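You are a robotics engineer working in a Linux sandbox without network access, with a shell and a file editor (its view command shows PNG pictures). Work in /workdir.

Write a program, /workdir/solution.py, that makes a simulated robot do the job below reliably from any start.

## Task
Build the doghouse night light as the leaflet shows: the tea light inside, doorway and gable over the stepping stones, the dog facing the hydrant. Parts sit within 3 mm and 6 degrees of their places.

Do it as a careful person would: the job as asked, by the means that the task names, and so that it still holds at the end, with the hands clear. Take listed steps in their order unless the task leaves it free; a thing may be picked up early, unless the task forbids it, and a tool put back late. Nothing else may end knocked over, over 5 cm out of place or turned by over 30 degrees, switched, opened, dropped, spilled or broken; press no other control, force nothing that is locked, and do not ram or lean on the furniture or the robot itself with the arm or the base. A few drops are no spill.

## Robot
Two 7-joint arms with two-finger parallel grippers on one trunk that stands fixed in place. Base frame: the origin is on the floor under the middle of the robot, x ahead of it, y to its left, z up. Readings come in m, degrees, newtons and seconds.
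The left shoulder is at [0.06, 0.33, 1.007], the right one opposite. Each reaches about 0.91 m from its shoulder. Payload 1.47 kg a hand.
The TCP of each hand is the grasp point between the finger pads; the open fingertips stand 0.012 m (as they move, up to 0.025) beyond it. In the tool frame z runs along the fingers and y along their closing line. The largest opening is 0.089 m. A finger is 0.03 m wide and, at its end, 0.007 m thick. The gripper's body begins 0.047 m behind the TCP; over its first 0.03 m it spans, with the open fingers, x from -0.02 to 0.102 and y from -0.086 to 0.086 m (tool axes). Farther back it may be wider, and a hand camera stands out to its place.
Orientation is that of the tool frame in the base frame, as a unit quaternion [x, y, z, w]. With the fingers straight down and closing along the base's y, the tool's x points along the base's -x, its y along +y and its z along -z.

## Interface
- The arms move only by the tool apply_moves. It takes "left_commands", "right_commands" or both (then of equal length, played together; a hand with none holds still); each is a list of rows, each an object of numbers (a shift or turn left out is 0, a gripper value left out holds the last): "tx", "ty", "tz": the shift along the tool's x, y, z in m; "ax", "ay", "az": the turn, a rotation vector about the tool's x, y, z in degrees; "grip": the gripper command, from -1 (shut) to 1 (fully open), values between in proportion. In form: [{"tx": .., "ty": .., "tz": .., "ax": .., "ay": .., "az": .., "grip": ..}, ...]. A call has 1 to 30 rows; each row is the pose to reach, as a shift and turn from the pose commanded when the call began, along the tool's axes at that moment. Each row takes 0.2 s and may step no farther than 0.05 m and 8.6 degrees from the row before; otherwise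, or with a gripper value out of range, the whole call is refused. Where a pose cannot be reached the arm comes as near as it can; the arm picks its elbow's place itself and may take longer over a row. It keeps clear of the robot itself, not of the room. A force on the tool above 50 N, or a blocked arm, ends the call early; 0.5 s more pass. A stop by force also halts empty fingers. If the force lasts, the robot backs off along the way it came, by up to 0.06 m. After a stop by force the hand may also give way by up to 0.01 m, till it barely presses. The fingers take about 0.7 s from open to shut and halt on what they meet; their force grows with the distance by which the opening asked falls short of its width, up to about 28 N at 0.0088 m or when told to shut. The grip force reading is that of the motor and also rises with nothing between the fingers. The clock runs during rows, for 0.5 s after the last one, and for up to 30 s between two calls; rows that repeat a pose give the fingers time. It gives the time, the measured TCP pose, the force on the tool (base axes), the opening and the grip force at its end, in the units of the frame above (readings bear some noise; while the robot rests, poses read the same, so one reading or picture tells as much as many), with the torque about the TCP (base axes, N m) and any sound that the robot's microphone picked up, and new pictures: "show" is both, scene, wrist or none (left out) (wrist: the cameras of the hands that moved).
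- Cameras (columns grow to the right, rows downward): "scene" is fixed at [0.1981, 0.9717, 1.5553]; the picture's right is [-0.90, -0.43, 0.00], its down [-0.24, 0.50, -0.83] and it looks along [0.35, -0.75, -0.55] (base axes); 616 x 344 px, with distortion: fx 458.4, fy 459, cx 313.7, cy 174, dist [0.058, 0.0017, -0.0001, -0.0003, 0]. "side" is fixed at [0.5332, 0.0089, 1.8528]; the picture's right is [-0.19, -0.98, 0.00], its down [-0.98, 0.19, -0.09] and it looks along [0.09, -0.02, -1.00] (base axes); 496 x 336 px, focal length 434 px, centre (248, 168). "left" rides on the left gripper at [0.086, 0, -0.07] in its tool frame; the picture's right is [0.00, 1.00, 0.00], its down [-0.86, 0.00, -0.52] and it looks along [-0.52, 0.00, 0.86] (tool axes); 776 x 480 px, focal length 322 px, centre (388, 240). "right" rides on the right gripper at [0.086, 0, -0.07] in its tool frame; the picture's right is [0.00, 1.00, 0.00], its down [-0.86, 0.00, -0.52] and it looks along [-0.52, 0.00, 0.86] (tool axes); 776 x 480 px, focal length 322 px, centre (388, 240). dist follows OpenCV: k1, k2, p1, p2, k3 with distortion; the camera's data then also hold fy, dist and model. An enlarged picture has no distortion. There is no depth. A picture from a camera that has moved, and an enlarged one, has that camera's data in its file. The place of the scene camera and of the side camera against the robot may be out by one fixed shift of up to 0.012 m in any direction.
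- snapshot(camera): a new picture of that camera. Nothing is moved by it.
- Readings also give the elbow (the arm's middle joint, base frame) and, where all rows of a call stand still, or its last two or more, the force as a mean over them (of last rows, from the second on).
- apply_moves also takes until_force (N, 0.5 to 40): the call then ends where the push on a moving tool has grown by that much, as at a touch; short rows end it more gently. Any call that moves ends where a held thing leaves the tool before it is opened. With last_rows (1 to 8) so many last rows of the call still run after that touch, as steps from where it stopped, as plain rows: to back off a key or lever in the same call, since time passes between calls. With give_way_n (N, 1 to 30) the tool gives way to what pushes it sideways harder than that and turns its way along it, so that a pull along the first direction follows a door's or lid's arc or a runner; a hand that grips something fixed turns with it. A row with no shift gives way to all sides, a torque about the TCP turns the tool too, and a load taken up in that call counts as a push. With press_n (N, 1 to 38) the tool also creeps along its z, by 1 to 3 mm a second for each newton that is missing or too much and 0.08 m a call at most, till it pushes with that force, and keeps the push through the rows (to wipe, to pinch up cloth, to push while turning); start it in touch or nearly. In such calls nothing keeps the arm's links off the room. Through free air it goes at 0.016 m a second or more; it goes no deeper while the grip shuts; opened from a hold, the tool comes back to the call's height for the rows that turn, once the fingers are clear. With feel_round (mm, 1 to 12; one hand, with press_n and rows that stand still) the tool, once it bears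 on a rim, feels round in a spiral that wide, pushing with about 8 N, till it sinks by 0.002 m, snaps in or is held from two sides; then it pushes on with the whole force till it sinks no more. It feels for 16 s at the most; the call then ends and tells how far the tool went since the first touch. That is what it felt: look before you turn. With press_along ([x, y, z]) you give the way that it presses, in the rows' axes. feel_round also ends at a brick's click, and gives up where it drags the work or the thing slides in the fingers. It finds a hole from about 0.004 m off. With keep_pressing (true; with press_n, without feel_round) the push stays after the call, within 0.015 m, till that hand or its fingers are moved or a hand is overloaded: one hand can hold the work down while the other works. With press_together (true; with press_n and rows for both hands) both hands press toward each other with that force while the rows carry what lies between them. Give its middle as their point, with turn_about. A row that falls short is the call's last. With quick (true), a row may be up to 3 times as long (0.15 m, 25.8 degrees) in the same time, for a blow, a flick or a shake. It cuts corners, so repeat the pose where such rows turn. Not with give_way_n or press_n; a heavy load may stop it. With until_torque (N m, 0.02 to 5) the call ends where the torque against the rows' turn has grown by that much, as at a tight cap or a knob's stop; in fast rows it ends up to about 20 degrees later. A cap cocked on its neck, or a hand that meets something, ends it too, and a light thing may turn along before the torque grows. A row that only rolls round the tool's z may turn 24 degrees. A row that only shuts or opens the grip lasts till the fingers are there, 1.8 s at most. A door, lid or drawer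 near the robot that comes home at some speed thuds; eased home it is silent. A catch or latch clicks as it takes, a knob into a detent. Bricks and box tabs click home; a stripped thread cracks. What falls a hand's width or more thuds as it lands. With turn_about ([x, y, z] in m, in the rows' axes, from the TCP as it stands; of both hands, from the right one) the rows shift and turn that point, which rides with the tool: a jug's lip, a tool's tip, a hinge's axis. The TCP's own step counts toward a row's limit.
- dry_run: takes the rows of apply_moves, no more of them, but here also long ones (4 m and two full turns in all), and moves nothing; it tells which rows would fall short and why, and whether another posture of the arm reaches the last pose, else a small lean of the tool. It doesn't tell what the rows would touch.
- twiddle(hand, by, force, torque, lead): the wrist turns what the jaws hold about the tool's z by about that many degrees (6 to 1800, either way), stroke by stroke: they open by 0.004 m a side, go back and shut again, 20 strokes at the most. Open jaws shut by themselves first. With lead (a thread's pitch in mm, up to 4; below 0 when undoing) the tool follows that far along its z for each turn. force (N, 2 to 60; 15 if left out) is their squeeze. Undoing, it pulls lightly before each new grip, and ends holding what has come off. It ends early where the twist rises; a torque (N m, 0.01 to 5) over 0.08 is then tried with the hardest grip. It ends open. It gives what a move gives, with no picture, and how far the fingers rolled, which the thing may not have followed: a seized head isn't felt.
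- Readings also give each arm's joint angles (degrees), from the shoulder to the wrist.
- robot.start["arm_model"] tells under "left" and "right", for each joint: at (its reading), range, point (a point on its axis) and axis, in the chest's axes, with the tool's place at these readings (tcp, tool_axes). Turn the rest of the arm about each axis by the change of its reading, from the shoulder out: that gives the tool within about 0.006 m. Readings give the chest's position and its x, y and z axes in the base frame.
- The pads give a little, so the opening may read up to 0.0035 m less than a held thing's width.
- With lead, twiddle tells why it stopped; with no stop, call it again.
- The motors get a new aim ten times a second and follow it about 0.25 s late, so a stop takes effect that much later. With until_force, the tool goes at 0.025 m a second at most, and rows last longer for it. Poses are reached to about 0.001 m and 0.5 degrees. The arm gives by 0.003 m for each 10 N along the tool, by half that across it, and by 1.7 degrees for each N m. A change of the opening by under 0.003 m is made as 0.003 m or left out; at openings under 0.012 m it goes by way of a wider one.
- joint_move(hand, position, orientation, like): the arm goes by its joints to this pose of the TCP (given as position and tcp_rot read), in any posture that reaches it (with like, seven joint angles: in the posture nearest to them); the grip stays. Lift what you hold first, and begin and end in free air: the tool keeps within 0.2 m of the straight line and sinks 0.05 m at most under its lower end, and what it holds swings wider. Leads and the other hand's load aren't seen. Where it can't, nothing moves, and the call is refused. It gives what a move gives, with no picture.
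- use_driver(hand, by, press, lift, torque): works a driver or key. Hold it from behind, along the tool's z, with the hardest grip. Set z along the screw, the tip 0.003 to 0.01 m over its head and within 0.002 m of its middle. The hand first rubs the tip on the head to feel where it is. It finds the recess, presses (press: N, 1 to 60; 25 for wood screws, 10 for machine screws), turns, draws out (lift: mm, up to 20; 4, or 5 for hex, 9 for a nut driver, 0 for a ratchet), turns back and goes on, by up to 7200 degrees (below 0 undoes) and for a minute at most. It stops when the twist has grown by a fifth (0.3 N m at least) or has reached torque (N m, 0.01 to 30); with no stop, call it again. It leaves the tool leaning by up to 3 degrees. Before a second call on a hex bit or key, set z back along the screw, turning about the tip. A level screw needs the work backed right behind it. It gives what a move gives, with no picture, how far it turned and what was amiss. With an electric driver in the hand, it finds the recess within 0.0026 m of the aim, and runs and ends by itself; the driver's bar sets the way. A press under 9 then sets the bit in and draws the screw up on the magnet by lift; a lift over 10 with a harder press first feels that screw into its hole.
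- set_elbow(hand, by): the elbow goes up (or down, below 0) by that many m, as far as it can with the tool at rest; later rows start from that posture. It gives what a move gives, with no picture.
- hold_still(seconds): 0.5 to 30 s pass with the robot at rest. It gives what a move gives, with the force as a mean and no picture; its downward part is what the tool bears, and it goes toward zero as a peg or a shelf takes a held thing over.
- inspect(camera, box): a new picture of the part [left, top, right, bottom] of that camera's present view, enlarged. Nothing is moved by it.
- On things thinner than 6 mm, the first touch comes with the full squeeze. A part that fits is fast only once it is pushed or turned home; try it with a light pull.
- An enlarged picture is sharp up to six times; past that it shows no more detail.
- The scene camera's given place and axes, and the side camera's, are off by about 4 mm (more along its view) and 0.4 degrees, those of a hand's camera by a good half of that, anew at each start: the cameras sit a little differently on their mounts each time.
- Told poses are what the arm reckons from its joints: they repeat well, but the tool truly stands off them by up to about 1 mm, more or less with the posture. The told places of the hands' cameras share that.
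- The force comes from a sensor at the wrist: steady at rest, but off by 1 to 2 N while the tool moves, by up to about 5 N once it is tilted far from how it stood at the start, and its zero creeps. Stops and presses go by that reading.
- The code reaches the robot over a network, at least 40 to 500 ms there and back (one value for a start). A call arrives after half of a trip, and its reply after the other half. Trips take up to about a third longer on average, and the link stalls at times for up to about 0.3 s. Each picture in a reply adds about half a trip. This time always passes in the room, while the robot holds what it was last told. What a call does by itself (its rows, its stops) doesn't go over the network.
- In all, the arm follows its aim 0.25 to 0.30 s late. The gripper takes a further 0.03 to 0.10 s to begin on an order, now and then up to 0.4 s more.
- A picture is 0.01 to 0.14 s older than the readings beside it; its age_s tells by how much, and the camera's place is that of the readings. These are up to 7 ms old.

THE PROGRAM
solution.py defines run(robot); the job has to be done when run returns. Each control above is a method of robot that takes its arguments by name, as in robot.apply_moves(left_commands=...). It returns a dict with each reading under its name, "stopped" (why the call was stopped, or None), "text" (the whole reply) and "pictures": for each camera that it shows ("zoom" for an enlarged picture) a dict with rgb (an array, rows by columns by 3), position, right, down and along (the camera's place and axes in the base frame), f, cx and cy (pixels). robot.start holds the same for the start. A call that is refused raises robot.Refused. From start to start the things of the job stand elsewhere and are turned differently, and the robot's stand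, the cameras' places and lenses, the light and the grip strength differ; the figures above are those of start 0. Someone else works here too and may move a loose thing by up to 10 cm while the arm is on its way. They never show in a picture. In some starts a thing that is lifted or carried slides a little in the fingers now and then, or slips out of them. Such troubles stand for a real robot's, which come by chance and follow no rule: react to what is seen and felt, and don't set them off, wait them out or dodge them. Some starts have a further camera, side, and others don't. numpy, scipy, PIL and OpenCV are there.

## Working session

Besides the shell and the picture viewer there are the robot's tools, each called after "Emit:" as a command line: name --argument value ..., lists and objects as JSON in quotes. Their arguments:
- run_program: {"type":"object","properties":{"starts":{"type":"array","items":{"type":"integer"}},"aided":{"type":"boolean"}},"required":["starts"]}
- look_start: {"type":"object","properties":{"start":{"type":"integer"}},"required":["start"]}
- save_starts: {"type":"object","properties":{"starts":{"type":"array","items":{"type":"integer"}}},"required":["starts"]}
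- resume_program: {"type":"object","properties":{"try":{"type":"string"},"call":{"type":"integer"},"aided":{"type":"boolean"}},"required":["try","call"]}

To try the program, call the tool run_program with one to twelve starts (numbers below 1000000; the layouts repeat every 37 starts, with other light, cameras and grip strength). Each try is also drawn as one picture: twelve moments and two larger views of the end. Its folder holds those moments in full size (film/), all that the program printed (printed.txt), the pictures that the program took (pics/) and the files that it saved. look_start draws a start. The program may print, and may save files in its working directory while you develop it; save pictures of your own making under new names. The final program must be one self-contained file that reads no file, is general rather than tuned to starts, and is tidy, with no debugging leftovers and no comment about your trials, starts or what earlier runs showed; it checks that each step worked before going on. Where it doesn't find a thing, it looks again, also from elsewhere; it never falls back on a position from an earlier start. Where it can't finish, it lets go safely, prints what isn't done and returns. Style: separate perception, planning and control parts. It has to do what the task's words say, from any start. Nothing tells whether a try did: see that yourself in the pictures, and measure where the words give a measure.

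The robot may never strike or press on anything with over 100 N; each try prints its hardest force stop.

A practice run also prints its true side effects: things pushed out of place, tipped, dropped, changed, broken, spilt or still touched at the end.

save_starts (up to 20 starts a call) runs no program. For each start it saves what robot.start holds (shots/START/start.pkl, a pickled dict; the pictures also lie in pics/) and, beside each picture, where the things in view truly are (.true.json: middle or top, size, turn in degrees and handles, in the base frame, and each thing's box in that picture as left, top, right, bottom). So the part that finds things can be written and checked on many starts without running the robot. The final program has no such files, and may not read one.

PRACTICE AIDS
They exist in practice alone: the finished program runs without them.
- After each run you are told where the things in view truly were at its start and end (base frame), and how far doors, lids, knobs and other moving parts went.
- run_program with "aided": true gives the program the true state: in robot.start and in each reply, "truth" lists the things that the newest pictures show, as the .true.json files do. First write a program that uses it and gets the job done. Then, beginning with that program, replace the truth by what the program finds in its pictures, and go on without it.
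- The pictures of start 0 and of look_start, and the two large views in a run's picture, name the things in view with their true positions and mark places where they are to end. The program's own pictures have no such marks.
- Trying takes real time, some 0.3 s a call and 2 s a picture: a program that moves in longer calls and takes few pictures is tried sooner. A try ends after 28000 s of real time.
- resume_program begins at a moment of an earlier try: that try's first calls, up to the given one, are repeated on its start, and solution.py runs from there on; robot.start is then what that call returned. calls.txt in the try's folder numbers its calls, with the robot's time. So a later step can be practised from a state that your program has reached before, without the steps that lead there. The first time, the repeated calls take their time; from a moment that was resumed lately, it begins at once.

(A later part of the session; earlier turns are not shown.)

```bash
cd /workdir && cat lg.sh; W=200 ./lg.sh 017_start20 300 480 '.' | head -150
```

```text
#!/bin/bash
# lg.sh RUN FROM TO [regex]
sed -e 's/the force on the tool.*//' -e "s/cams.*//" -e 's/; the commanded pose.*//' runs/$1/log.txt | awk -v a=${2:-0} -v b=${3:-99999} '{c=substr($1,2)+0} c>=a && c<=b' | grep -E "${4:-TAKE|TROUBLE|DROP|AUDIT|PLATE|study|search|SET DOWN|plan|seated False|elbow|unfold|REFUSED|Trace|Error}" | cut -c1-${W:-190}
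[301 902s]   review [('picket fence', '(-0.05 0.04 -0.09 | 0.07 -0.03 -0.01) 0.90')] cam (0.67 -0.77 -0.23 | -0.04 0.05 0.02)
[301 902s]   confirm picket fence (-0.07 0.04 -0.14 | 0.12 -0.14 0.05)
[304 910s]    cmd left 1 {} open 4.8 gf 26.3 F [-0.3  1.1 -0.6] None
[307 925s]    sweep right off 1.2mm 0.2deg dq 50 [ 25.  17.  48. 137. -86.  82. 104.]
[309 925s]   held True d (-0.77 -0.14 0.05 | -0.29 0.06 0.30) credit 0.64 
[312 944s]    cmd left 10 {'until_force': 5.0} False F [-0.1  0.9  0.1] stopped in row 10 (left hand): 
[313 946s]    cmd left 1 {} open 18.8 gf 0.2 F [-0.2  1.  -0.1] None
[316 949s]   seated True arm said (0.29 0.20 -0.08 | 0.45 -0.24 0.32) seen (0.28 0.07 0.14 | -0.31 0.17 0.02) credit 0.63
[316 949s] TAKE picket fence left at [5, 340, -1] w5 lean 0/0 cost 3.2 skew 0 -> seat [-3, -110, 0]
[318 957s]   review [('picket fence', '(-0.07 0.02 -0.10 | 0.04 -0.02 -0.00) 0.91')] cam (0.42 -0.40 -0.47 | 0.03 0.06 0.01)
[318 957s]   confirm picket fence (-0.17 -0.01 -0.13 | 0.11 -0.25 0.07)
[321 965s]    cmd left 1 {} open 4.8 gf 26.4 F [ 0.3  0.8 -0.3] None
[327 984s]   held True d (0.88 0.27 0.23 | 0.25 0.30 0.81) credit 0.70 
[329 996s]    cmd left 25 {'until_force': 5.0} False F [-0.7  1.3  0.3] stopped in row 25 (left hand): 
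[330 998s]    cmd left 1 {} open 18.8 gf 0.0 F [-0.6  1.2 -0.1] None
[333 1001s]   seated True arm said (0.59 -0.69 0.69 | -0.00 0.15 -0.22) seen (0.69 -0.06 -0.12 | -0.07 0.11 -0.59) credit 0.85
[339 1020s] AUDIT 3 of 14 unbuilt [] 3.8s
[339 1020s] search 0s []
[339 1020s] TAKE roof right at [248, -390, -1] w16 lean 0/0 cost 10.7 skew 19 -> seat [-2, 2, 66]
[340 1031s]    sweep left off 1.6mm 0.4deg dq 11 [ -9. -30. -10. 138.  -6.  57.   5.]
[340 1031s]    park left
[341 1033s]    cmd right 1 {} open 29.2 gf 0.0 F [ 0.1  0.3 -1. ] None
[343 1037s]   review [('roof', '(0.01 0.04 0.01 | 0.04 -0.00 -0.01) 0.91')] cam (0.96 -0.94 -0.03 | 0.06 0.07 -0.13)
[343 1037s]   confirm roof (0.80 0.74 -0.39 | 0.47 0.22 -0.07)
[346 1046s]    cmd right 1 {} open 19.2 gf 28.2 F [-0.6 -0.8  4.2] None
[347 1048s]    cmd right 1 {} open 29.6 gf 0.0 F [-0.2 -0.4 -0.5] None
[348 1051s] TROUBLE the jaws did not close on it
[348 1051s] RECOVER
[349 1056s]    sweep right off 0.8mm 0.3deg dq 26 [ 32.  59. -28.  59. -18.  59.  59.]
[352 1064s] study roof 2 [249, -389, -1] tilt 0 moved 2.8 1deg credit 0.92
[353 1071s]    sweep left off 2.7mm 0.4deg dq 22 [ 13. -14.  22. 141.  -8.  22.  23.]
[355 1079s]    sweep left off 0.5mm 0.2deg dq 34 [ 28.   8.  32. 119. -58.  61. -67.]
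[358 1089s]    sweep right off 1.6mm 0.4deg dq 13 [ 9. 42. 15. 60. 15. 79. -2.]
[359 1089s] AUDIT 3 of 14 unbuilt [] 3.8s
[359 1089s] search 0s []
[359 1089s] TAKE roof right at [249, -389, -1] w16 lean 0/0 cost 11.3 skew 19 -> seat [-2, 2, 66]
[361 1103s]    park left
[362 1108s]    sweep right off 1.6mm 0.4deg dq 14 [ -7.  57.  13.  57. -12.  47. -89.]
[363 1108s]   review [('roof', '(-0.01 0.04 -0.06 | 0.03 -0.01 -0.01) 0.93')] cam (0.34 -0.23 -0.46 | 0.01 0.06 0.00)
[363 1108s]   confirm roof (0.29 0.31 -0.44 | -0.05 -0.13 -0.06)
[366 1116s]    cmd right 1 {} open 19.6 gf 28.1 F [ 0.1 -0.9  4.9] None
[367 1119s]    cmd right 1 {} open 30.0 gf 0.0 F [ 0.4 -1.  -0.5] None
[368 1121s] TROUBLE the jaws did not close on it
[368 1121s] RECOVER
[372 1131s] study roof 2 [253, -389, -2] tilt 0 moved 4.0 0deg credit 0.87
[378 1152s] AUDIT 3 of 14 unbuilt [] 3.8s
[378 1152s] search 0s []
[378 1152s]    plan 1s False
[378 1152s] TROUBLE no roof can be brought to its place
[378 1152s] RECOVER
[383 1174s] study roof 2 [253, -389, 0] tilt 1 moved 1.6 0deg credit 0.91
[389 1200s]    sweep right off 0.7mm 0.2deg dq 28 [ 1. 43. 29. 63.  6. 77.  2.]
[390 1200s] AUDIT 3 of 14 unbuilt [] 4.3s
[390 1200s] search 0s []
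[390 1200s] TAKE roof right at [253, -389, 0] w16 lean 15/15 cost 11.6 skew 19 -> seat [-2, 2, 66]
[392 1216s]    sweep left off 2.5mm 0.4deg dq 5 [-15. -29.  -4. 137.  -3.  57.   2.]
[392 1216s]    park left
[394 1221s]   review [('roof', '(-0.02 0.02 -0.14 | 0.07 -0.01 -0.01) 0.94')] cam (0.81 -0.71 -0.34 | 0.05 -0.04 -0.08)
[394 1221s]   confirm roof (0.55 0.17 -1.07 | 0.46 -0.21 -0.18)
[397 1229s]    cmd right 1 {} open 18.4 gf 28.0 F [-0.7 -0.4  3.8] None
[399 1238s]    sweep right off 2.5mm 0.2deg dq 13 [ 30.  29.  11.  88. -19.  53.  49.]
[402 1243s]   held True d (0.58 1.28 -2.30 | -0.32 -1.88 -0.38) credit 0.94 
[405 1253s]    cmd right 1 {} open 30.4 gf 0.0 F [-0.1 -0.5 -0.4] None
[408 1256s]   seated True arm said (-0.09 -0.15 0.21 | -0.02 -0.25 -0.22) seen (-0.52 -0.39 -0.09 | -0.00 -0.10 -0.10) credit 0.96
[408 1256s] TAKE bone sign left at [-85, 340, 1] w12 lean 0/0 cost 2.9 skew 0 -> seat [-3, 3, 119]
[409 1266s]    sweep right off 3.2mm 0.5deg dq 16 [ -4. -30. -13. 137.  -9.  58.   8.]
[409 1266s]    park right
[410 1267s]    cmd left 1 {} open 26.0 gf 0.0 F [-0.5  1.5  0.5] None
[412 1271s]   review [('bone sign', '(-0.38 0.05 -0.52 | 0.16 0.56 -0.13) 0.84')] cam (0.68 -0.30 -0.14 | -0.01 -0.01 0.01)
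[412 1271s]   confirm bone sign (-0.55 0.21 -0.62 | 0.06 0.61 -0.17)
[415 1279s]    cmd left 1 {} open 12.0 gf 28.2 F [-0.2  1.3  0.3] None
[418 1293s]    sweep right off 1.1mm 0.3deg dq 40 [  9. -15.  39. 143. -95.  32.  38.]
[420 1293s]   held True d (0.46 0.01 0.32 | 0.07 -0.56 0.35) credit 0.70 
[422 1303s]    cmd left 13 {'until_force': 5.0} False F [-1.1  2.1  4.7] None
[423 1305s]    cmd left 1 {} open 25.6 gf 0.1 F [-0.6  1.3  0.4] None
[426 1308s]   seated True arm said (-0.26 0.01 0.22 | 0.10 -0.12 -0.21) seen (-0.27 -0.41 0.51 | -0.61 0.29 0.33) credit 0.56
[426 1308s] TAKE tree right at [34, -480, 11] w34 lean 15/15 cost 4.9 skew 0 -> seat [-2, -79, 0]
[427 1320s]    sweep left off 1.8mm 0.4deg dq 18 [ -2. -30. -15. 137. -10.  58.   8.]
[427 1320s]    park left
[428 1321s]    cmd right 1 {} open 48.4 gf 0.0 F [ 0.8 -1.  -0.4] None
[430 1331s]    sweep right off 2.4mm 0.5deg dq 10 [-25.  28.  11. 102.  12.  49.  90.]
[431 1331s]   review [('tree', '(-0.86 -0.46 -1.22 | 0.26 0.10 -0.54) 0.77')] cam (-0.01 -0.71 0.23 | -0.04 0.01 -0.02)
[431 1331s]   confirm tree (-1.02 -0.52 -1.62 | 0.52 0.20 -0.63)
[434 1340s]    cmd right 1 {} open 34.0 gf 27.4 F [ 0.3 -0.5 -0.8] None
[436 1348s]    sweep right off 2.4mm 0.2deg dq 22 [  6.  32.  23.  98.   2.  46. 113.]
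[440 1358s]   held True d (0.98 0.87 1.55 | -0.37 -0.49 -0.00) credit 0.71 
[443 1364s]   held True d (-0.29 -0.09 0.15 | 0.13 0.00 0.00) credit 0.64 
[445 1374s]    cmd right 13 {'until_force': 5.0} False F [-0.1 -0.6 -0.3] stopped in row 13 (right hand): 
[446 1375s]    cmd right 1 {} open 47.6 gf 0.1 F [ 0.3 -0.5 -0.3] None
[449 1378s]   seated True arm said (-0.02 0.60 0.37 | -0.08 0.23 -0.35) seen (-0.44 0.38 -0.09 | 0.00 0.39 0.90) credit 0.67
[449 1378s] TAKE dog right at [-184, 224, -7] w14 lean 13/15 cost 4.6 skew 0 -> seat [-75, -60, 0]
[451 1392s]    park left
[452 1394s]    cmd right 1 {} open 27.6 gf 0.0 F [ 0.  -0.7 -0.8] None
[454 1400s]   review [('dog', '(-0.41 0.03 0.19 | 0.07 0.83 0.00) 0.78')] cam (0.83 -0.48 0.08 | -0.00 0.11 0.05)
[454 1400s]   confirm dog (-0.27 -0.18 0.23 | 0.31 1.19 0.05)
[457 1408s]    cmd right 1 {} open 14.0 gf 28.3 F [ 0.1 -0.8 -0.5] None
[459 1418s]    sweep right off 1.6mm 0.3deg dq 51 [-18.  35.  53. 112. -21.  40. -46.]
[460 1424s]    sweep left off 1.2mm 0.3deg dq 48 [ 28.  12.  46. 141. -82.  75.  60.]
[462 1424s]   held True d (-0.08 0.84 -0.47 | 1.03 0.28 0.17) credit 0.58 
[464 1434s]    cmd right 13 {'until_force': 5.0} False F [ 0.1 -0.4 -0.4] stopped in row 13 (right hand): 
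[465 1436s]    cmd right 1 {} open 28.0 gf 0.1 F [ 0.  -0.5 -1. ] None
[468 1439s]   seated True arm said (0.03 0.83 0.93 | 0.14 0.06 -0.27) seen (0.44 0.55 0.07 | 0.09 -0.78 -0.28) credit 0.68
[468 1439s] TAKE hydrant right at [177, -142, -6] w20 lean 30/30 cost 10.9 skew 0 -> seat [-75, -120, 0]
[469 1445s]    cmd right 1 {} open 34.0 gf 0.0 F [ 0.  -0.8 -1.2] None
[471 1452s]   review [('hydrant', '(0.03 -0.05 -0.92 | -0.10 0.06 -0.03) 0.86')] cam (1.48 -0.43 2.37 | 0.06 -0.01 0.00)
[471 1452s]   confirm hydrant (0.52 -0.17 -1.16 | -0.01 0.56 -0.03)
[474 1460s]    cmd right 1 {} open 18.0 gf 27.9 F [-0.1 -1.4  0. ] None
[477 1472s]    sweep right off 0.9mm 0.5deg dq 52 [-30.  27.  53. 125.  17.  29. -86.]
[480 1479s]   held True d (1.23 0.97 -0.71 | 0.14 -2.22 0.26) credit 0.83 
```

```bash
cd /workdir && cat src/a_geom.py src/b_shape.py src/c_kit.py
```

```text
import collections
import contextlib
import functools
import itertools
from dataclasses import dataclass, field

import cv2
import numpy as np
from scipy.spatial import ConvexHull
from scipy.spatial.transform import Rotation

MM = 1e-3
X, Y, Z = np.eye(3)


# ======================================================================
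# Geometry
# ======================================================================

def unit(v):
    v = np.asarray(v, float)
    return v / np.maximum(np.linalg.norm(v, axis=-1, keepdims=True), 1e-12)


def pose(position=(0, 0, 0), rotation=None):
    T = np.eye(4)
    T[:3, 3] = position
    if rotation is not None:
        T[:3, :3] = rotation
    return T


def turn(axis, degrees):
    return pose(rotation=Rotation.from_rotvec(unit(axis) * degrees, degrees=True).as_matrix())


def shift(x=0.0, y=0.0, z=0.0):
    return pose((x, y, z))


def moved(T, offset):
    """T, displaced by an offset given in the outer frame."""
    return pose(offset) @ T


def inverse(T):
    return pose(-T[:3, :3].T @ T[:3, 3], T[:3, :3].T)


def carry(T, points):
    return points @ T[:3, :3].T + T[:3, 3]


def rotvec(R):
    return Rotation.from_matrix(R).as_rotvec()


def nudge(T, twist):
    """T, shifted by twist[:3] and turned by twist[3:], both in its own axes."""
    return T @ pose(twist[:3], Rotation.from_rotvec(twist[3:]).as_matrix())


def twist_between(A, B):
    """The twist that nudges A into B."""
    D = inverse(A) @ B
    return np.r_[D[:3, 3], rotvec(D[:3, :3])]


def gap(A, B):
    """Distance (m) and angle (degrees) between two poses."""
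    twist = twist_between(A, B)
    return np.linalg.norm(twist[:3]), np.degrees(np.linalg.norm(twist[3:]))


def angle_between(a, b):
    return np.degrees(np.arccos(np.clip(unit(a) @ unit(b), -1, 1)))


def align(a, b):
    """The smallest rotation that takes direction a to direction b."""
    axis = np.cross(a, b)
    if np.linalg.norm(axis) < 1e-9:
        axis = np.cross(a, X if abs(unit(a)[0]) < 0.9 else Y)
    return turn(axis, angle_between(a, b))


def heading(v):
    return np.degrees(np.arctan2(v[1], v[0]))


def direction(azimuth, elevation):
    """The direction of a look toward an azimuth, so many degrees below the horizon."""
    a, e = np.radians([azimuth, elevation])
    return np.array([np.cos(a) * np.cos(e), np.sin(a) * np.cos(e), -np.sin(e)])


# ======================================================================
# Shapes: unions of convex pieces, written down in millimetres
# ======================================================================

def box(x, y, z):
    """Corners of a box; each side is a (low, high) pair, or a half width."""
    sides = [side if isinstance(side, tuple) else (-side, side) for side in (x, y, z)]
    return np.array(list(itertools.product(*sides)), float)


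def slab(outline, half):
    """An outline in x and z, drawn out along y."""
    sides = half if isinstance(half, tuple) else (-half, half)
    return np.array([(x, y, z) for x, z in outline for y in sides], float)


def oval(x, y, rx, ry=None, corners=24):
    a = np.linspace(0, 2 * np.pi, corners, endpoint=False)
    return np.column_stack([x + rx * np.cos(a), y + (ry or rx) * np.sin(a)])


def oblong(x, y, hx, hy):
    return np.array([(x - hx, y - hy), (x + hx, y - hy), (x + hx, y + hy), (x - hx, y + hy)])


def lathe(*profile, corners=20):
    """A body of revolution about z, from (radius, height) pairs."""
    return np.array([(x, y, z) for r, z in profile for x, y in oval(0, 0, r, corners=corners)])


def peg(hx, hy, length, top=0.0, chamfer=1.5):
    return np.vstack([box(hx, hy, (chamfer - length, top)),
                      box(hx - chamfer, hy - chamfer, (-length, top))])


def on_top(outline, z):
    """A closed line on a level face."""
    return np.array([(x, y, z) for x, y in outline], float), Z


def on_side(outline, y):
    """A closed line on a face that looks along y."""
    return np.array([(x, y, z) for x, z in outline], float), np.sign(y) * Y


def cut_line(a, b, spacing):
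    """Evenly spread points on a line, and the length that each stands for."""
    length = np.linalg.norm(b - a)
    n = max(1, round(length / spacing))
    return a + np.outer((np.arange(n) + 0.5) / n, b - a), length / n


class Shape:
    """Holds the faces of its pieces, and sample points on its edges and its skin.

    A piece is (corners, colour) or (corners, colour, radius of its rounded edges).
    Marks are lines on flat faces: the rims of holes.
    """

    def __init__(self, pieces, marks=(), spacing=1.5):
        hulls = [ConvexHull(piece[0] * MM) for piece in pieces]
        faces = [np.unique(h.equations.round(6) + 0.0, axis=0) for h in hulls]
        self.planes = np.vstack(faces)
        self.first_plane = np.cumsum([0] + [len(f) for f in faces[:-1]])
        self.corners = np.vstack([h.points[h.vertices] for h in hulls])
        self.piece_corners = [h.points[h.vertices] for h in hulls]
        self.colours = [piece[1] for piece in pieces]
        self.low, self.high = self.corners.min(0), self.corners.max(0)
        self.middle = (self.low + self.high) / 2
        self.radius = np.linalg.norm(self.corners - self.middle, axis=1).max()
        self._sample_edges(pieces, hulls, marks, spacing * MM)
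        self._sample_skin(hulls, 2 * spacing * MM)
        probes = np.vstack([self.corners, self.edge_point[~self.edge_is_mark]])
        self.probes = probes[np.sort(np.unique((probes / (2 * MM)).round(), axis=0, return_index=True)[1])]

    def turned(self, axis, degrees):
        """A turn about an axis through the shape's middle."""
        return shift(*self.middle) @ turn(axis, degrees) @ shift(*-self.middle)

    def piece_distances(self, points):
        """How far each point is outside each piece (a lower bound; negative inside)."""
        heights = points @ self.planes[:, :3].T + self.planes[:, 3]
        return np.maximum.reduceat(heights, self.first_plane, axis=1)

    def distance(self, points):
        return self.piece_distances(points).min(1)

    def hides(self, eye, points):
        """Which points cannot be seen from the eye."""
        at_eye = self.planes[:, :3] @ eye + self.planes[:, 3]
        rise = (points - eye) @ self.planes[:, :3].T
        crossing = -at_eye / np.where(rise == 0, 1e-12, rise)
        enter = np.maximum.reduceat(np.where(rise < 0, crossing, 0), self.first_plane, axis=1)
        leave = np.minimum.reduceat(np.where(rise >= 0, crossing, 1), self.first_plane, axis=1)
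        return (enter < np.minimum(leave, 1)).any(1)

    def _sample_edges(self, pieces, hulls, marks, spacing):
        rows = []
        for index, (piece, hull) in enumerate(zip(pieces, hulls)):
            rounding = piece[2] * MM if len(piece) > 2 else 0.0
            for i, neighbours in enumerate(hull.neighbors):
                for k, j in enumerate(neighbours):
                    n1, n2 = hull.equations[i, :3], hull.equations[j, :3]
                    if j > i and n1 @ n2 < 0.9999:
                        a, b = hull.points[np.delete(hull.simplices[i], k)]
                        points, length = cut_line(a, b, spacing)
                        rows += [np.r_[p, unit(b - a), n1, n2, length, rounding, index] for p in points]
        for line, normal in marks:
            for a, b in zip(line * MM, np.roll(line, 1, axis=0) * MM):
                points, length = cut_line(a, b, spacing)
                rows += [np.r_[p, unit(b - a), normal, normal, length, 0, -1] for p in points]
        rows = np.array(rows)
        owner = rows[:, 14].astype(int)
        depth = self.piece_distances(rows[:, :3])
        alike = np.array(self.colours)[owner, None] == np.array(self.colours)
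        buried = depth < np.where(alike, 0.05 * MM, -0.05 * MM)
        buried[np.arange(len(rows)), owner] = False
        on_skin = np.abs(depth.min(1)) < 0.1 * MM
        rows = rows[np.where(owner < 0, on_skin, ~buried.any(1))]
        self.edge_point, self.edge_along = rows[:, 0:3], rows[:, 3:6]
        self.edge_n1, self.edge_n2 = rows[:, 6:9], rows[:, 9:12]
        self.edge_length, self.edge_rounding = rows[:, 12], rows[:, 13]
        self.edge_is_mark = rows[:, 14] < 0
        self.edge_is_sharp = self.edge_is_mark | (np.sum(self.edge_n1 * self.edge_n2, 1) < 0.72)

    def _sample_skin(self, hulls, spacing):
        rng = np.random.default_rng(0)
        points, normals, owners = [], [], []
        for index, hull in enumerate(hulls):
            triangles = hull.points[hull.simplices]
            area = np.linalg.norm(np.cross(*(triangles[:, 1:] - triangles[:, :1]).swapaxes(0, 1)), axis=1)
            n = int(hull.area / spacing ** 2) + 1
            chosen = np.searchsorted(np.cumsum(area) / area.sum(), (np.arange(n) + 0.5) / n)
            points.append(np.einsum("nk,nkj->nj", rng.dirichlet((1, 1, 1), n), triangles[chosen]))
            normals.append(hull.equations[chosen, :3])
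            owners.append(np.full(n, index))
        points, normals, owners = map(np.concatenate, (points, normals, owners))
        bare = self.distance(points + 0.1 * MM * normals) > 0
        self.skin_point, self.skin_normal = points[bare], normals[bare]
        self.skin_colour = np.array(self.colours)[owners[bare]]


@dataclass(eq=False)
class Body:
    """A shape at a pose in the robot's base frame."""
    shape: Shape
    T: np.ndarray

    @property
    def middle(self):
        return carry(self.T, self.shape.middle)

    @property
    def bottom(self):
        return (self.shape.corners @ self.T[2, :3]).min() + self.T[2, 3]

    def distance(self, points):
        return self.shape.distance(carry(inverse(self.T), points))

    def touches(self, points, margin):
        """Which points come within margin of the body."""
        local = carry(inverse(self.T), points)
        close = np.all((local > self.shape.low - margin) & (local < self.shape.high + margin), -1)
        close[close] = self.shape.distance(local[close]) < margin
        return close

    def hides(self, eye, points):
        hidden = np.zeros(len(points), bool)
        rays, offset = unit(points - eye), self.middle - eye
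        near = np.flatnonzero(offset @ offset - (rays @ offset) ** 2 < self.shape.radius ** 2)
        if len(near):
            back = inverse(self.T)
            hidden[near] = self.shape.hides(carry(back, eye), carry(back, points[near]))
        return hidden


# ======================================================================
# The kit. Plate and tray have their origin in the middle of the house, level with
# the plate's top; the stepping stones lie toward -x. A part has its origin where
# it is seated, and z up.
# ======================================================================

PITCH = 75.0
HOUSE_HOLES = [(x * PITCH / 2, y * PITCH / 2) for y in (1, -1) for x in (1, -1)]
FENCE_HOLES = [(x * PITCH / 2, -1.5 * PITCH) for x in (1, -1)]
TREE_HOLE, HYDRANT_HOLE, DOG_SLOT = (0.0, -81.5), (-72.5, -122.5), (-72.5, -62.5)
SLOT_MIDDLES = [(x, y) for x in (90, 5) for y in (150, 245, 340)] + [(-85, 150)]
MAT_TOP, TABLE_TOP, RACK_TOP = -20.0, -31.0, -5.0
PLATE_HEIGHT = 0.771
TRAY_FROM_PLATE = shift(2.5 * MM, -2.5 * MM)
ROUND_PEG = lathe((2.5, -12), (4, -10), (4, 0), corners=14)


def plate_shape():
    rims = [oblong(x, y, 4.87, 4.87) for x, y in HOUSE_HOLES + FENCE_HOLES]
    rims += [oval(0, 0, 19.75, corners=40), oval(*TREE_HOLE, 4.4), oval(*HYDRANT_HOLE, 4.4),
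             oblong(*DOG_SLOT, 4.4, 11.35)]
    board, recess = box((-92.4, 59.5), (-142.4, 67.5), (-18.0, 0.0)), lathe((19.75, -1), (19.75, 0), corners=40)
    return Shape([(board, "grass"), (recess, "wood")], [on_top(rim, 0.0) for rim in rims], spacing=2.0)


def table_shape():
    return Shape([(box((-212.0, 600.0), 700.0, (TABLE_TOP - 60, TABLE_TOP)), "table")], spacing=50.0)


def tray_shape():
    height = (MAT_TOP + 0.25, RACK_TOP)
    racks = [box((x - 11, x + 11), (105.0, 390.0), height) for x in (90, 5, -85)]
    racks += [box((80.0, 110.0), (-465.0, -175.0), height), box((-10.0, 20.0), (-445.0, -335.0), height)]
    rims = [oblong(95, y, 4.8, 4.8) for y in range(-195, -446, -50)] + [oval(5, y, 4.4) for y in (-357, -423)]
    rims += [oblong(x, y, 2.7, 33) for x, y in SLOT_MIDDLES] + [oblong(-85, 245, 4.4, 11.4)]
    board, mat = (box((-165.0, 135.0), (-475.0, 405.0), (low, MAT_TOP)) for low in (TABLE_TOP, MAT_TOP - 0.3))
    return Shape([(board, "wood"), (mat, "mat")] + [(rack, "wood", 0.3) for rack in racks],
                 [on_top(rim, RACK_TOP) for rim in rims], spacing=4.0)


def post_shape(height, colour):
    bars = [box(x, y, (0.0, height)) for x in ((-9, -3), (3, 9)) for y in ((-9, -3), (3, 9))]
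    return Shape([(bar, colour, 0.8) for bar in bars]
                 + [(box(4.5, 4.5, (0.0, height)), colour), (peg(4.5, 4.5, 14), "wood")])


def wall_shape():
    outline = [(s * x, z) for s in (1, -1) for x, z in ((30.5, 0), (32.5, 3), (32.5, 62), (30.5, 65))]
    return Shape([(slab(outline, 2.5), "white", 0.6)],
                 [on_side(oval(0, 32.5, 11.2), y) for y in (2.5, -2.5)], spacing=2.0)


def doorway_shape():
    outlines = [[(s * x, z) for x, z in half] for s in (1, -1) for half in (
        ((16, 0), (30.5, 0), (32.5, 3), (32.5, 62), (30.5, 65), (16, 65)),
        ((16, 30), (14.8, 36.1), (16, 65), (14.8, 65)), ((14.8, 36.1), (11.3, 41.3), (11.3, 65), (14.8, 65)),
        ((11.3, 41.3), (6.1, 44.8), (6.1, 65), (11.3, 65)), ((6.1, 44.8), (0, 46), (0, 65), (6.1, 65)))]
    return Shape([(slab(outline, 2.5), "blue", 0.6) for outline in outlines], spacing=2.0)


def fence_shape():
    pickets = [slab([(x - 5, 0), (x + 5, 0), (x + 5, 29.5), (x, 34.3), (x - 5, 29.5)], 2.5)
               for x in np.linspace(-27.5, 27.5, 5)]
    rails = [box(30, 1.5, z) for z in ((5, 10), (20, 25))]
    return Shape([(p, "white", 0.6) for p in pickets] + [(r, "white") for r in rails], spacing=2.0)


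def roof_shape():
    slopes = [slab([(s * 54.2, 0), (s * 49.6, 0), (s * 8, 31.3), (s * 8, 35.1)], 51) for s in (1, -1)]
    gable = slab([(-47, 0), (47, 0), (8, 31.5), (-8, 31.5)], 46.8)
    plug = [peg(33.5, 27.4, 7), peg(27.4, 33.5, 7)]
    return Shape([(p, "red", 0.3) for p in slopes + [box(8, 52, (31.5, 53))]]
                 + [(gable, "white")] + [(p, "wood") for p in plug],
                 [on_top(oblong(0, 0, 4.4, 4.4), 53)], spacing=3.0)


def bone_shape():
    knobs = [slab(oval(x, z, 6.5, corners=14), 6) for x in (-21, 21) for z in (4.5, 13.5)]
    return Shape([(p, "cream", 0.5) for p in knobs + [box(21, 6, (0, 18))]] + [(peg(4, 4, 12), "wood")])


def tea_light_shape():
    return Shape([(lathe((19, 0), (19, 18), corners=32), "white", 1.2),
                  (lathe((2.5, 18), (4.2, 26), (3, 31), (0.7, 38), corners=12), "flame")])


def hydrant_shape():
    nozzles = [carry(turn(Z, a) @ turn(Y, 90), lathe((3.5, 0), (3.5, length), corners=10)) + (0, 0, 17)
               for a, length in ((90, 10), (180, 10.5), (270, 10))]
    body = [lathe((9.6, 0), (9.6, 3)), lathe((8, 3), (8, 25)),
            lathe((9.6, 25), (8.8, 28), (6, 33)), lathe((2, 33), (2, 36.5), corners=10)]
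    return Shape([(p, "yellow") for p in body + nozzles] + [(ROUND_PEG, "wood")], spacing=1.2)


def tree_shape():
    crown = lathe((12, 22), (17, 28), (17, 46), (12, 60), (3, 71.5))
    return Shape([(crown, "leaf"), (lathe((7, 0), (5.5, 22), corners=14), "bark"), (ROUND_PEG, "wood")])


def dog_shape():
    trunk = [(-19.6, 13.5), (-17.6, 11.5), (16, 11.5), (18.5, 14.5), (18.5, 22), (16, 24.8), (-17.2, 24.8), (-19.6, 22.5)]
    head = [(11.3, 23.5), (18, 21.7), (32, 27.3), (32, 30.3), (20, 37.3), (13.2, 36.8), (11.3, 35.3)]
    tail = [(-20, 21.3), (-16, 23.8), (-24, 34), (-26.6, 32.6)]
    ear = [(10.8, 25), (13.5, 22.6), (16.6, 25.5), (16.6, 35.8), (11.4, 35.8)]
    fur = [slab(head, 6.2), slab(tail, 2.5), box((-19.2, -13), 6.2, (3, 12.5)), box((9.6, 16), 6.2, (3, 12.5))]
    return Shape([(slab(trunk, 6.8), "fur", 2.2)] + [(p, "fur", 0.8) for p in fur]
                 + [(slab(ear, 7), "bark", 0.4), (box((30.5, 33), 3.2, (27, 31)), "bark", 0.5),
                    (box(22.9, 7, (0, 3.3)), "leaf", 0.6), (peg(11, 4, 12), "wood")])


def leaflet_shape():
    sheet = carry(turn(Y, 30), box((0, 3), 210, (0, 298))) + (0, 0, 4)
    return Shape([(sheet, "white"), (box((0, 190), 210, (0, 3)), "white")], spacing=8.0)


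@dataclass(eq=False)
class Site:
    """Where jaws get a hold: their closing axis, their width (mm) and the patch (a flat box) that they press."""
    axis: np.ndarray
    width: float
    patch: np.ndarray
    flaw: float = 0.0


@dataclass(eq=False)
class Kind:
    """folds: in how many turns about z the part is the same. twirls: turns in which it only looks alike.

    ups: the directions that may point up when the part is laid down on the mat.
    """
    name: str
    shape: Shape
    folds: int
    sites: list
    twirls: tuple = ()
    ups: tuple = (Y, -Y)
    reversible: bool = False

    def symmetries(self):
        turns = [turn(Z, 360 * k / self.folds) for k in range(self.folds)]
        return turns + [T @ self.shape.turned(X, 180) for T in turns if self.reversible]


@dataclass(eq=False)
class Part(Body):
    """A part of the kit. Its pose is None while it is not known."""
    kind: Kind
    studied: bool = False
    last_seen: np.ndarray = None
    sought: bool = False
    dropped: bool = False
    failures: collections.Counter = field(default_factory=collections.Counter)

    def put(self, T):
        """Takes a pose; a round part gets the turn about its axis that keeps its y axis level."""
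        if T is not None and self.kind.folds == ROUND and abs(T[2, 2]) < 0.99:
            T = T @ turn(Z, heading(T[2, :2]))
        self.T = T


@dataclass(eq=False)
class Seat:
    """A place for a kind of part on a host, and how far the part slides in (0 where it is just laid down)."""
    kind: Kind
    host: Body
    local: np.ndarray
    depth: float

    @property
    def T(self):
        return self.host.T @ self.local

    def nearest(self, T):
        """Of the poses in which a part sits here, the one that is turned most like T."""
        return min((self.T @ S for S in self.kind.symmetries), key=lambda home: gap(home, T)[1])

    def misfit(self, T):
        """How far (m, degrees) a part at T is from sitting here."""
        if self.kind.folds == ROUND:
            return np.linalg.norm(T[:3, 3] - self.T[:3, 3]), angle_between(T[:3, 2], self.T[:3, 2])
        return gap(self.nearest(T), T)

    def holds(self, T):
        """Whether a part at T is home in this seat."""
        distance, angle = self.misfit(T)
        return distance < 2.4 * MM and angle < 5.3

    def engages(self, T):
        """Whether a part at T is in this seat, home or not."""
        T = max((T @ S for S in self.kind.symmetries), key=lambda T: T[2, 2]) if self.kind.reversible else T
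        x, y, z = carry(inverse(self.T), T[:3, 3])
        return np.hypot(x, y) < 3 * MM and -3 * MM < z < self.depth - MM and T[2, 2] > 0.97


def sites_round(width, heights, flaw=0.0):
    return [Site(direction(a, 0), width, carry(turn(Z, a), box(0, 1, heights)), flaw) for a in range(0, 180, 30)]


def site_upright(low, high, x, y, flaw):
    """A hold on a part's top and bottom."""
    return Site(Z, high - low, box(x, y, ((low + high) / 2,) * 2), flaw)


def post_kind(name, height, colour):
    sites = [Site(X, 18, box(0, 9, (0, height))), Site(Y, 18, box(9, 0, (0, height))),
             site_upright(-14, height, 3, 3, 4)]
    return Kind(name, post_shape(height, colour), 4, sites, twirls=(0, 30, 60), ups=ANY_SIDE)


ROUND = 12
ANY_SIDE = (X, -X, Y, -Y)
TEA_LIGHT = Kind("tea light", tea_light_shape(), ROUND, sites_round(38, (1, 17)), ups=(Z, Y, -Y, X, -X))
HOUSE_POST = post_kind("house post", 66, "bark")
FENCE_POST = post_kind("fence post", 36, "wood")
POSTS = HOUSE_POST, FENCE_POST
WALL = Kind("window wall", wall_shape(), 2, reversible=True, sites=[
    Site(Y, 5, box(32, 0, (0, 65))), Site(X, 65, box(0, 2.5, (3, 62)), 3), site_upright(0, 65, 30, 2.5, 3)])
DOORWAY = Kind("doorway wall", doorway_shape(), 2, [
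    Site(Y, 5, box(32, 0, (46, 65))), Site(X, 65, box(0, 2.5, (3, 62)), 3),
    *[Site(Y, 5, box(leg, 0, (0, 46)), 1) for leg in ((-32, -16), (16, 32))],
    *[site_upright(0, 65, leg, 2.5, 4) for leg in ((-30, -16), (16, 30))]])
FENCE = Kind("picket fence", fence_shape(), 2, [
    Site(Y, 5, box(32, 0, (0, 31))), Site(X, 65, box(0, 2.5, (0, 29)), 3), site_upright(0, 34.3, 20, 2.5, 4)])
ROOF = Kind("roof", roof_shape(), 2, ups=(Z, Y, -Y), sites=[
    Site(X, 16, box(0, 52, (35, 53))), Site(X, 67, box(0, 27, (-5.5, 0)), 3), Site(Y, 67, box(27, 0, (-5.5, 0)), 3)])
BONE = Kind("bone sign", bone_shape(), 2, [
    Site(Y, 12, box(26, 0, (0, 18))), Site(X, 55, box(0, 5.5, (4, 14)), 3), site_upright(-12, 18, 3, 3, 5),
    *[site_upright(-2, 20, knob, 5.5, 4) for knob in ((-22, -20), (20, 22))]])
TREE = Kind("tree", tree_shape(), ROUND, sites_round(34, (28, 46)), ups=ANY_SIDE)
HYDRANT = Kind("hydrant", hydrant_shape(), 1, twirls=tuple(range(0, 360, 30)), ups=ANY_SIDE, sites=[
    Site(Y, 20, box(3, 0, (14, 26))), Site(X, 20, box(0, 3, (14, 26)), 1), *sites_round(21, (14, 26), 3),
    site_upright(-12, 36.5, 1.5, 1.5, 5)])
DOG = Kind("dog", dog_shape(), 1, [
    Site(Y, 14, box((-18, 17), 0, (12, 25))), Site(X, 59.6, box((3.1, 3.3), 2.5, (27, 33)), 5),
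    Site(X, 45.8, box(0, 6.5, (0, 3.3)), 6), site_upright(-12, 24.8, (-10, 6), 3, 4)])


def at(x, y, z=0.0, yaw=0.0):
    """A pose from millimetres and degrees."""
    return shift(x * MM, y * MM, z * MM) @ turn(Z, yaw)


# The leaflet's steps: the kind of part, its pose on the plate, and how far (mm) it slides in.
HALF = PITCH / 2
STEPS = [
    (TEA_LIGHT, at(0, 0, -4), 4),
    *[(HOUSE_POST, at(x, y), 14) for x, y in HOUSE_HOLES],
    (WALL, at(HALF, 0, yaw=90), 66), (WALL, at(0, HALF), 66), (WALL, at(0, -HALF), 66),
    (DOORWAY, at(-HALF, 0, yaw=90), 66),
    *[(FENCE_POST, at(x, y), 14) for x, y in FENCE_HOLES],
    (FENCE, at(HALF, -PITCH, yaw=90), 66), (FENCE, at(-HALF, -PITCH, yaw=90), 66), (FENCE, at(0, -3 * HALF), 36),
    (ROOF, at(0, 0, 66, yaw=90), 7),
    (BONE, at(0, 0, 119, yaw=90), 12),
    (TREE, at(*TREE_HOLE), 12), (DOG, at(*DOG_SLOT, yaw=-90), 12), (HYDRANT, at(*HYDRANT_HOLE), 12),
]

# The parts that come standing in the tray's racks; and, in the form of the steps, all seats in the racks.
POST_HOLES = [at(95, y, RACK_TOP + 2) for y in range(-195, -446, -50)]
PANEL_SLOTS = [at(x, y, -18.3, 90) for x, y in SLOT_MIDDLES]
BONE_HOLE = at(-85, 340, RACK_TOP + 2, 90)
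RACKED = [*[(HOUSE_POST, T) for T in POST_HOLES[:4]], *zip([WALL] * 3 + [DOORWAY] + [FENCE] * 3, PANEL_SLOTS),
          (BONE, BONE_HOLE)]
RACK_SEATS = [
    *[(kind, T, 12) for kind in (HOUSE_POST, FENCE_POST) for T in POST_HOLES],
    *[(kind, T, 13.3) for kind in (WALL, DOORWAY, FENCE) for T in PANEL_SLOTS],
    (BONE, BONE_HOLE, 10),
    *[(DOG, at(-85, 245, RACK_TOP, yaw), 12) for yaw in (90, -90)],
    *[(kind, at(5, y, RACK_TOP, yaw), 12) for y in (-357, -423)
      for kind, yaw in ((TREE, 0), (HYDRANT, 0), (HYDRANT, 120), (HYDRANT, 240))],
]
```

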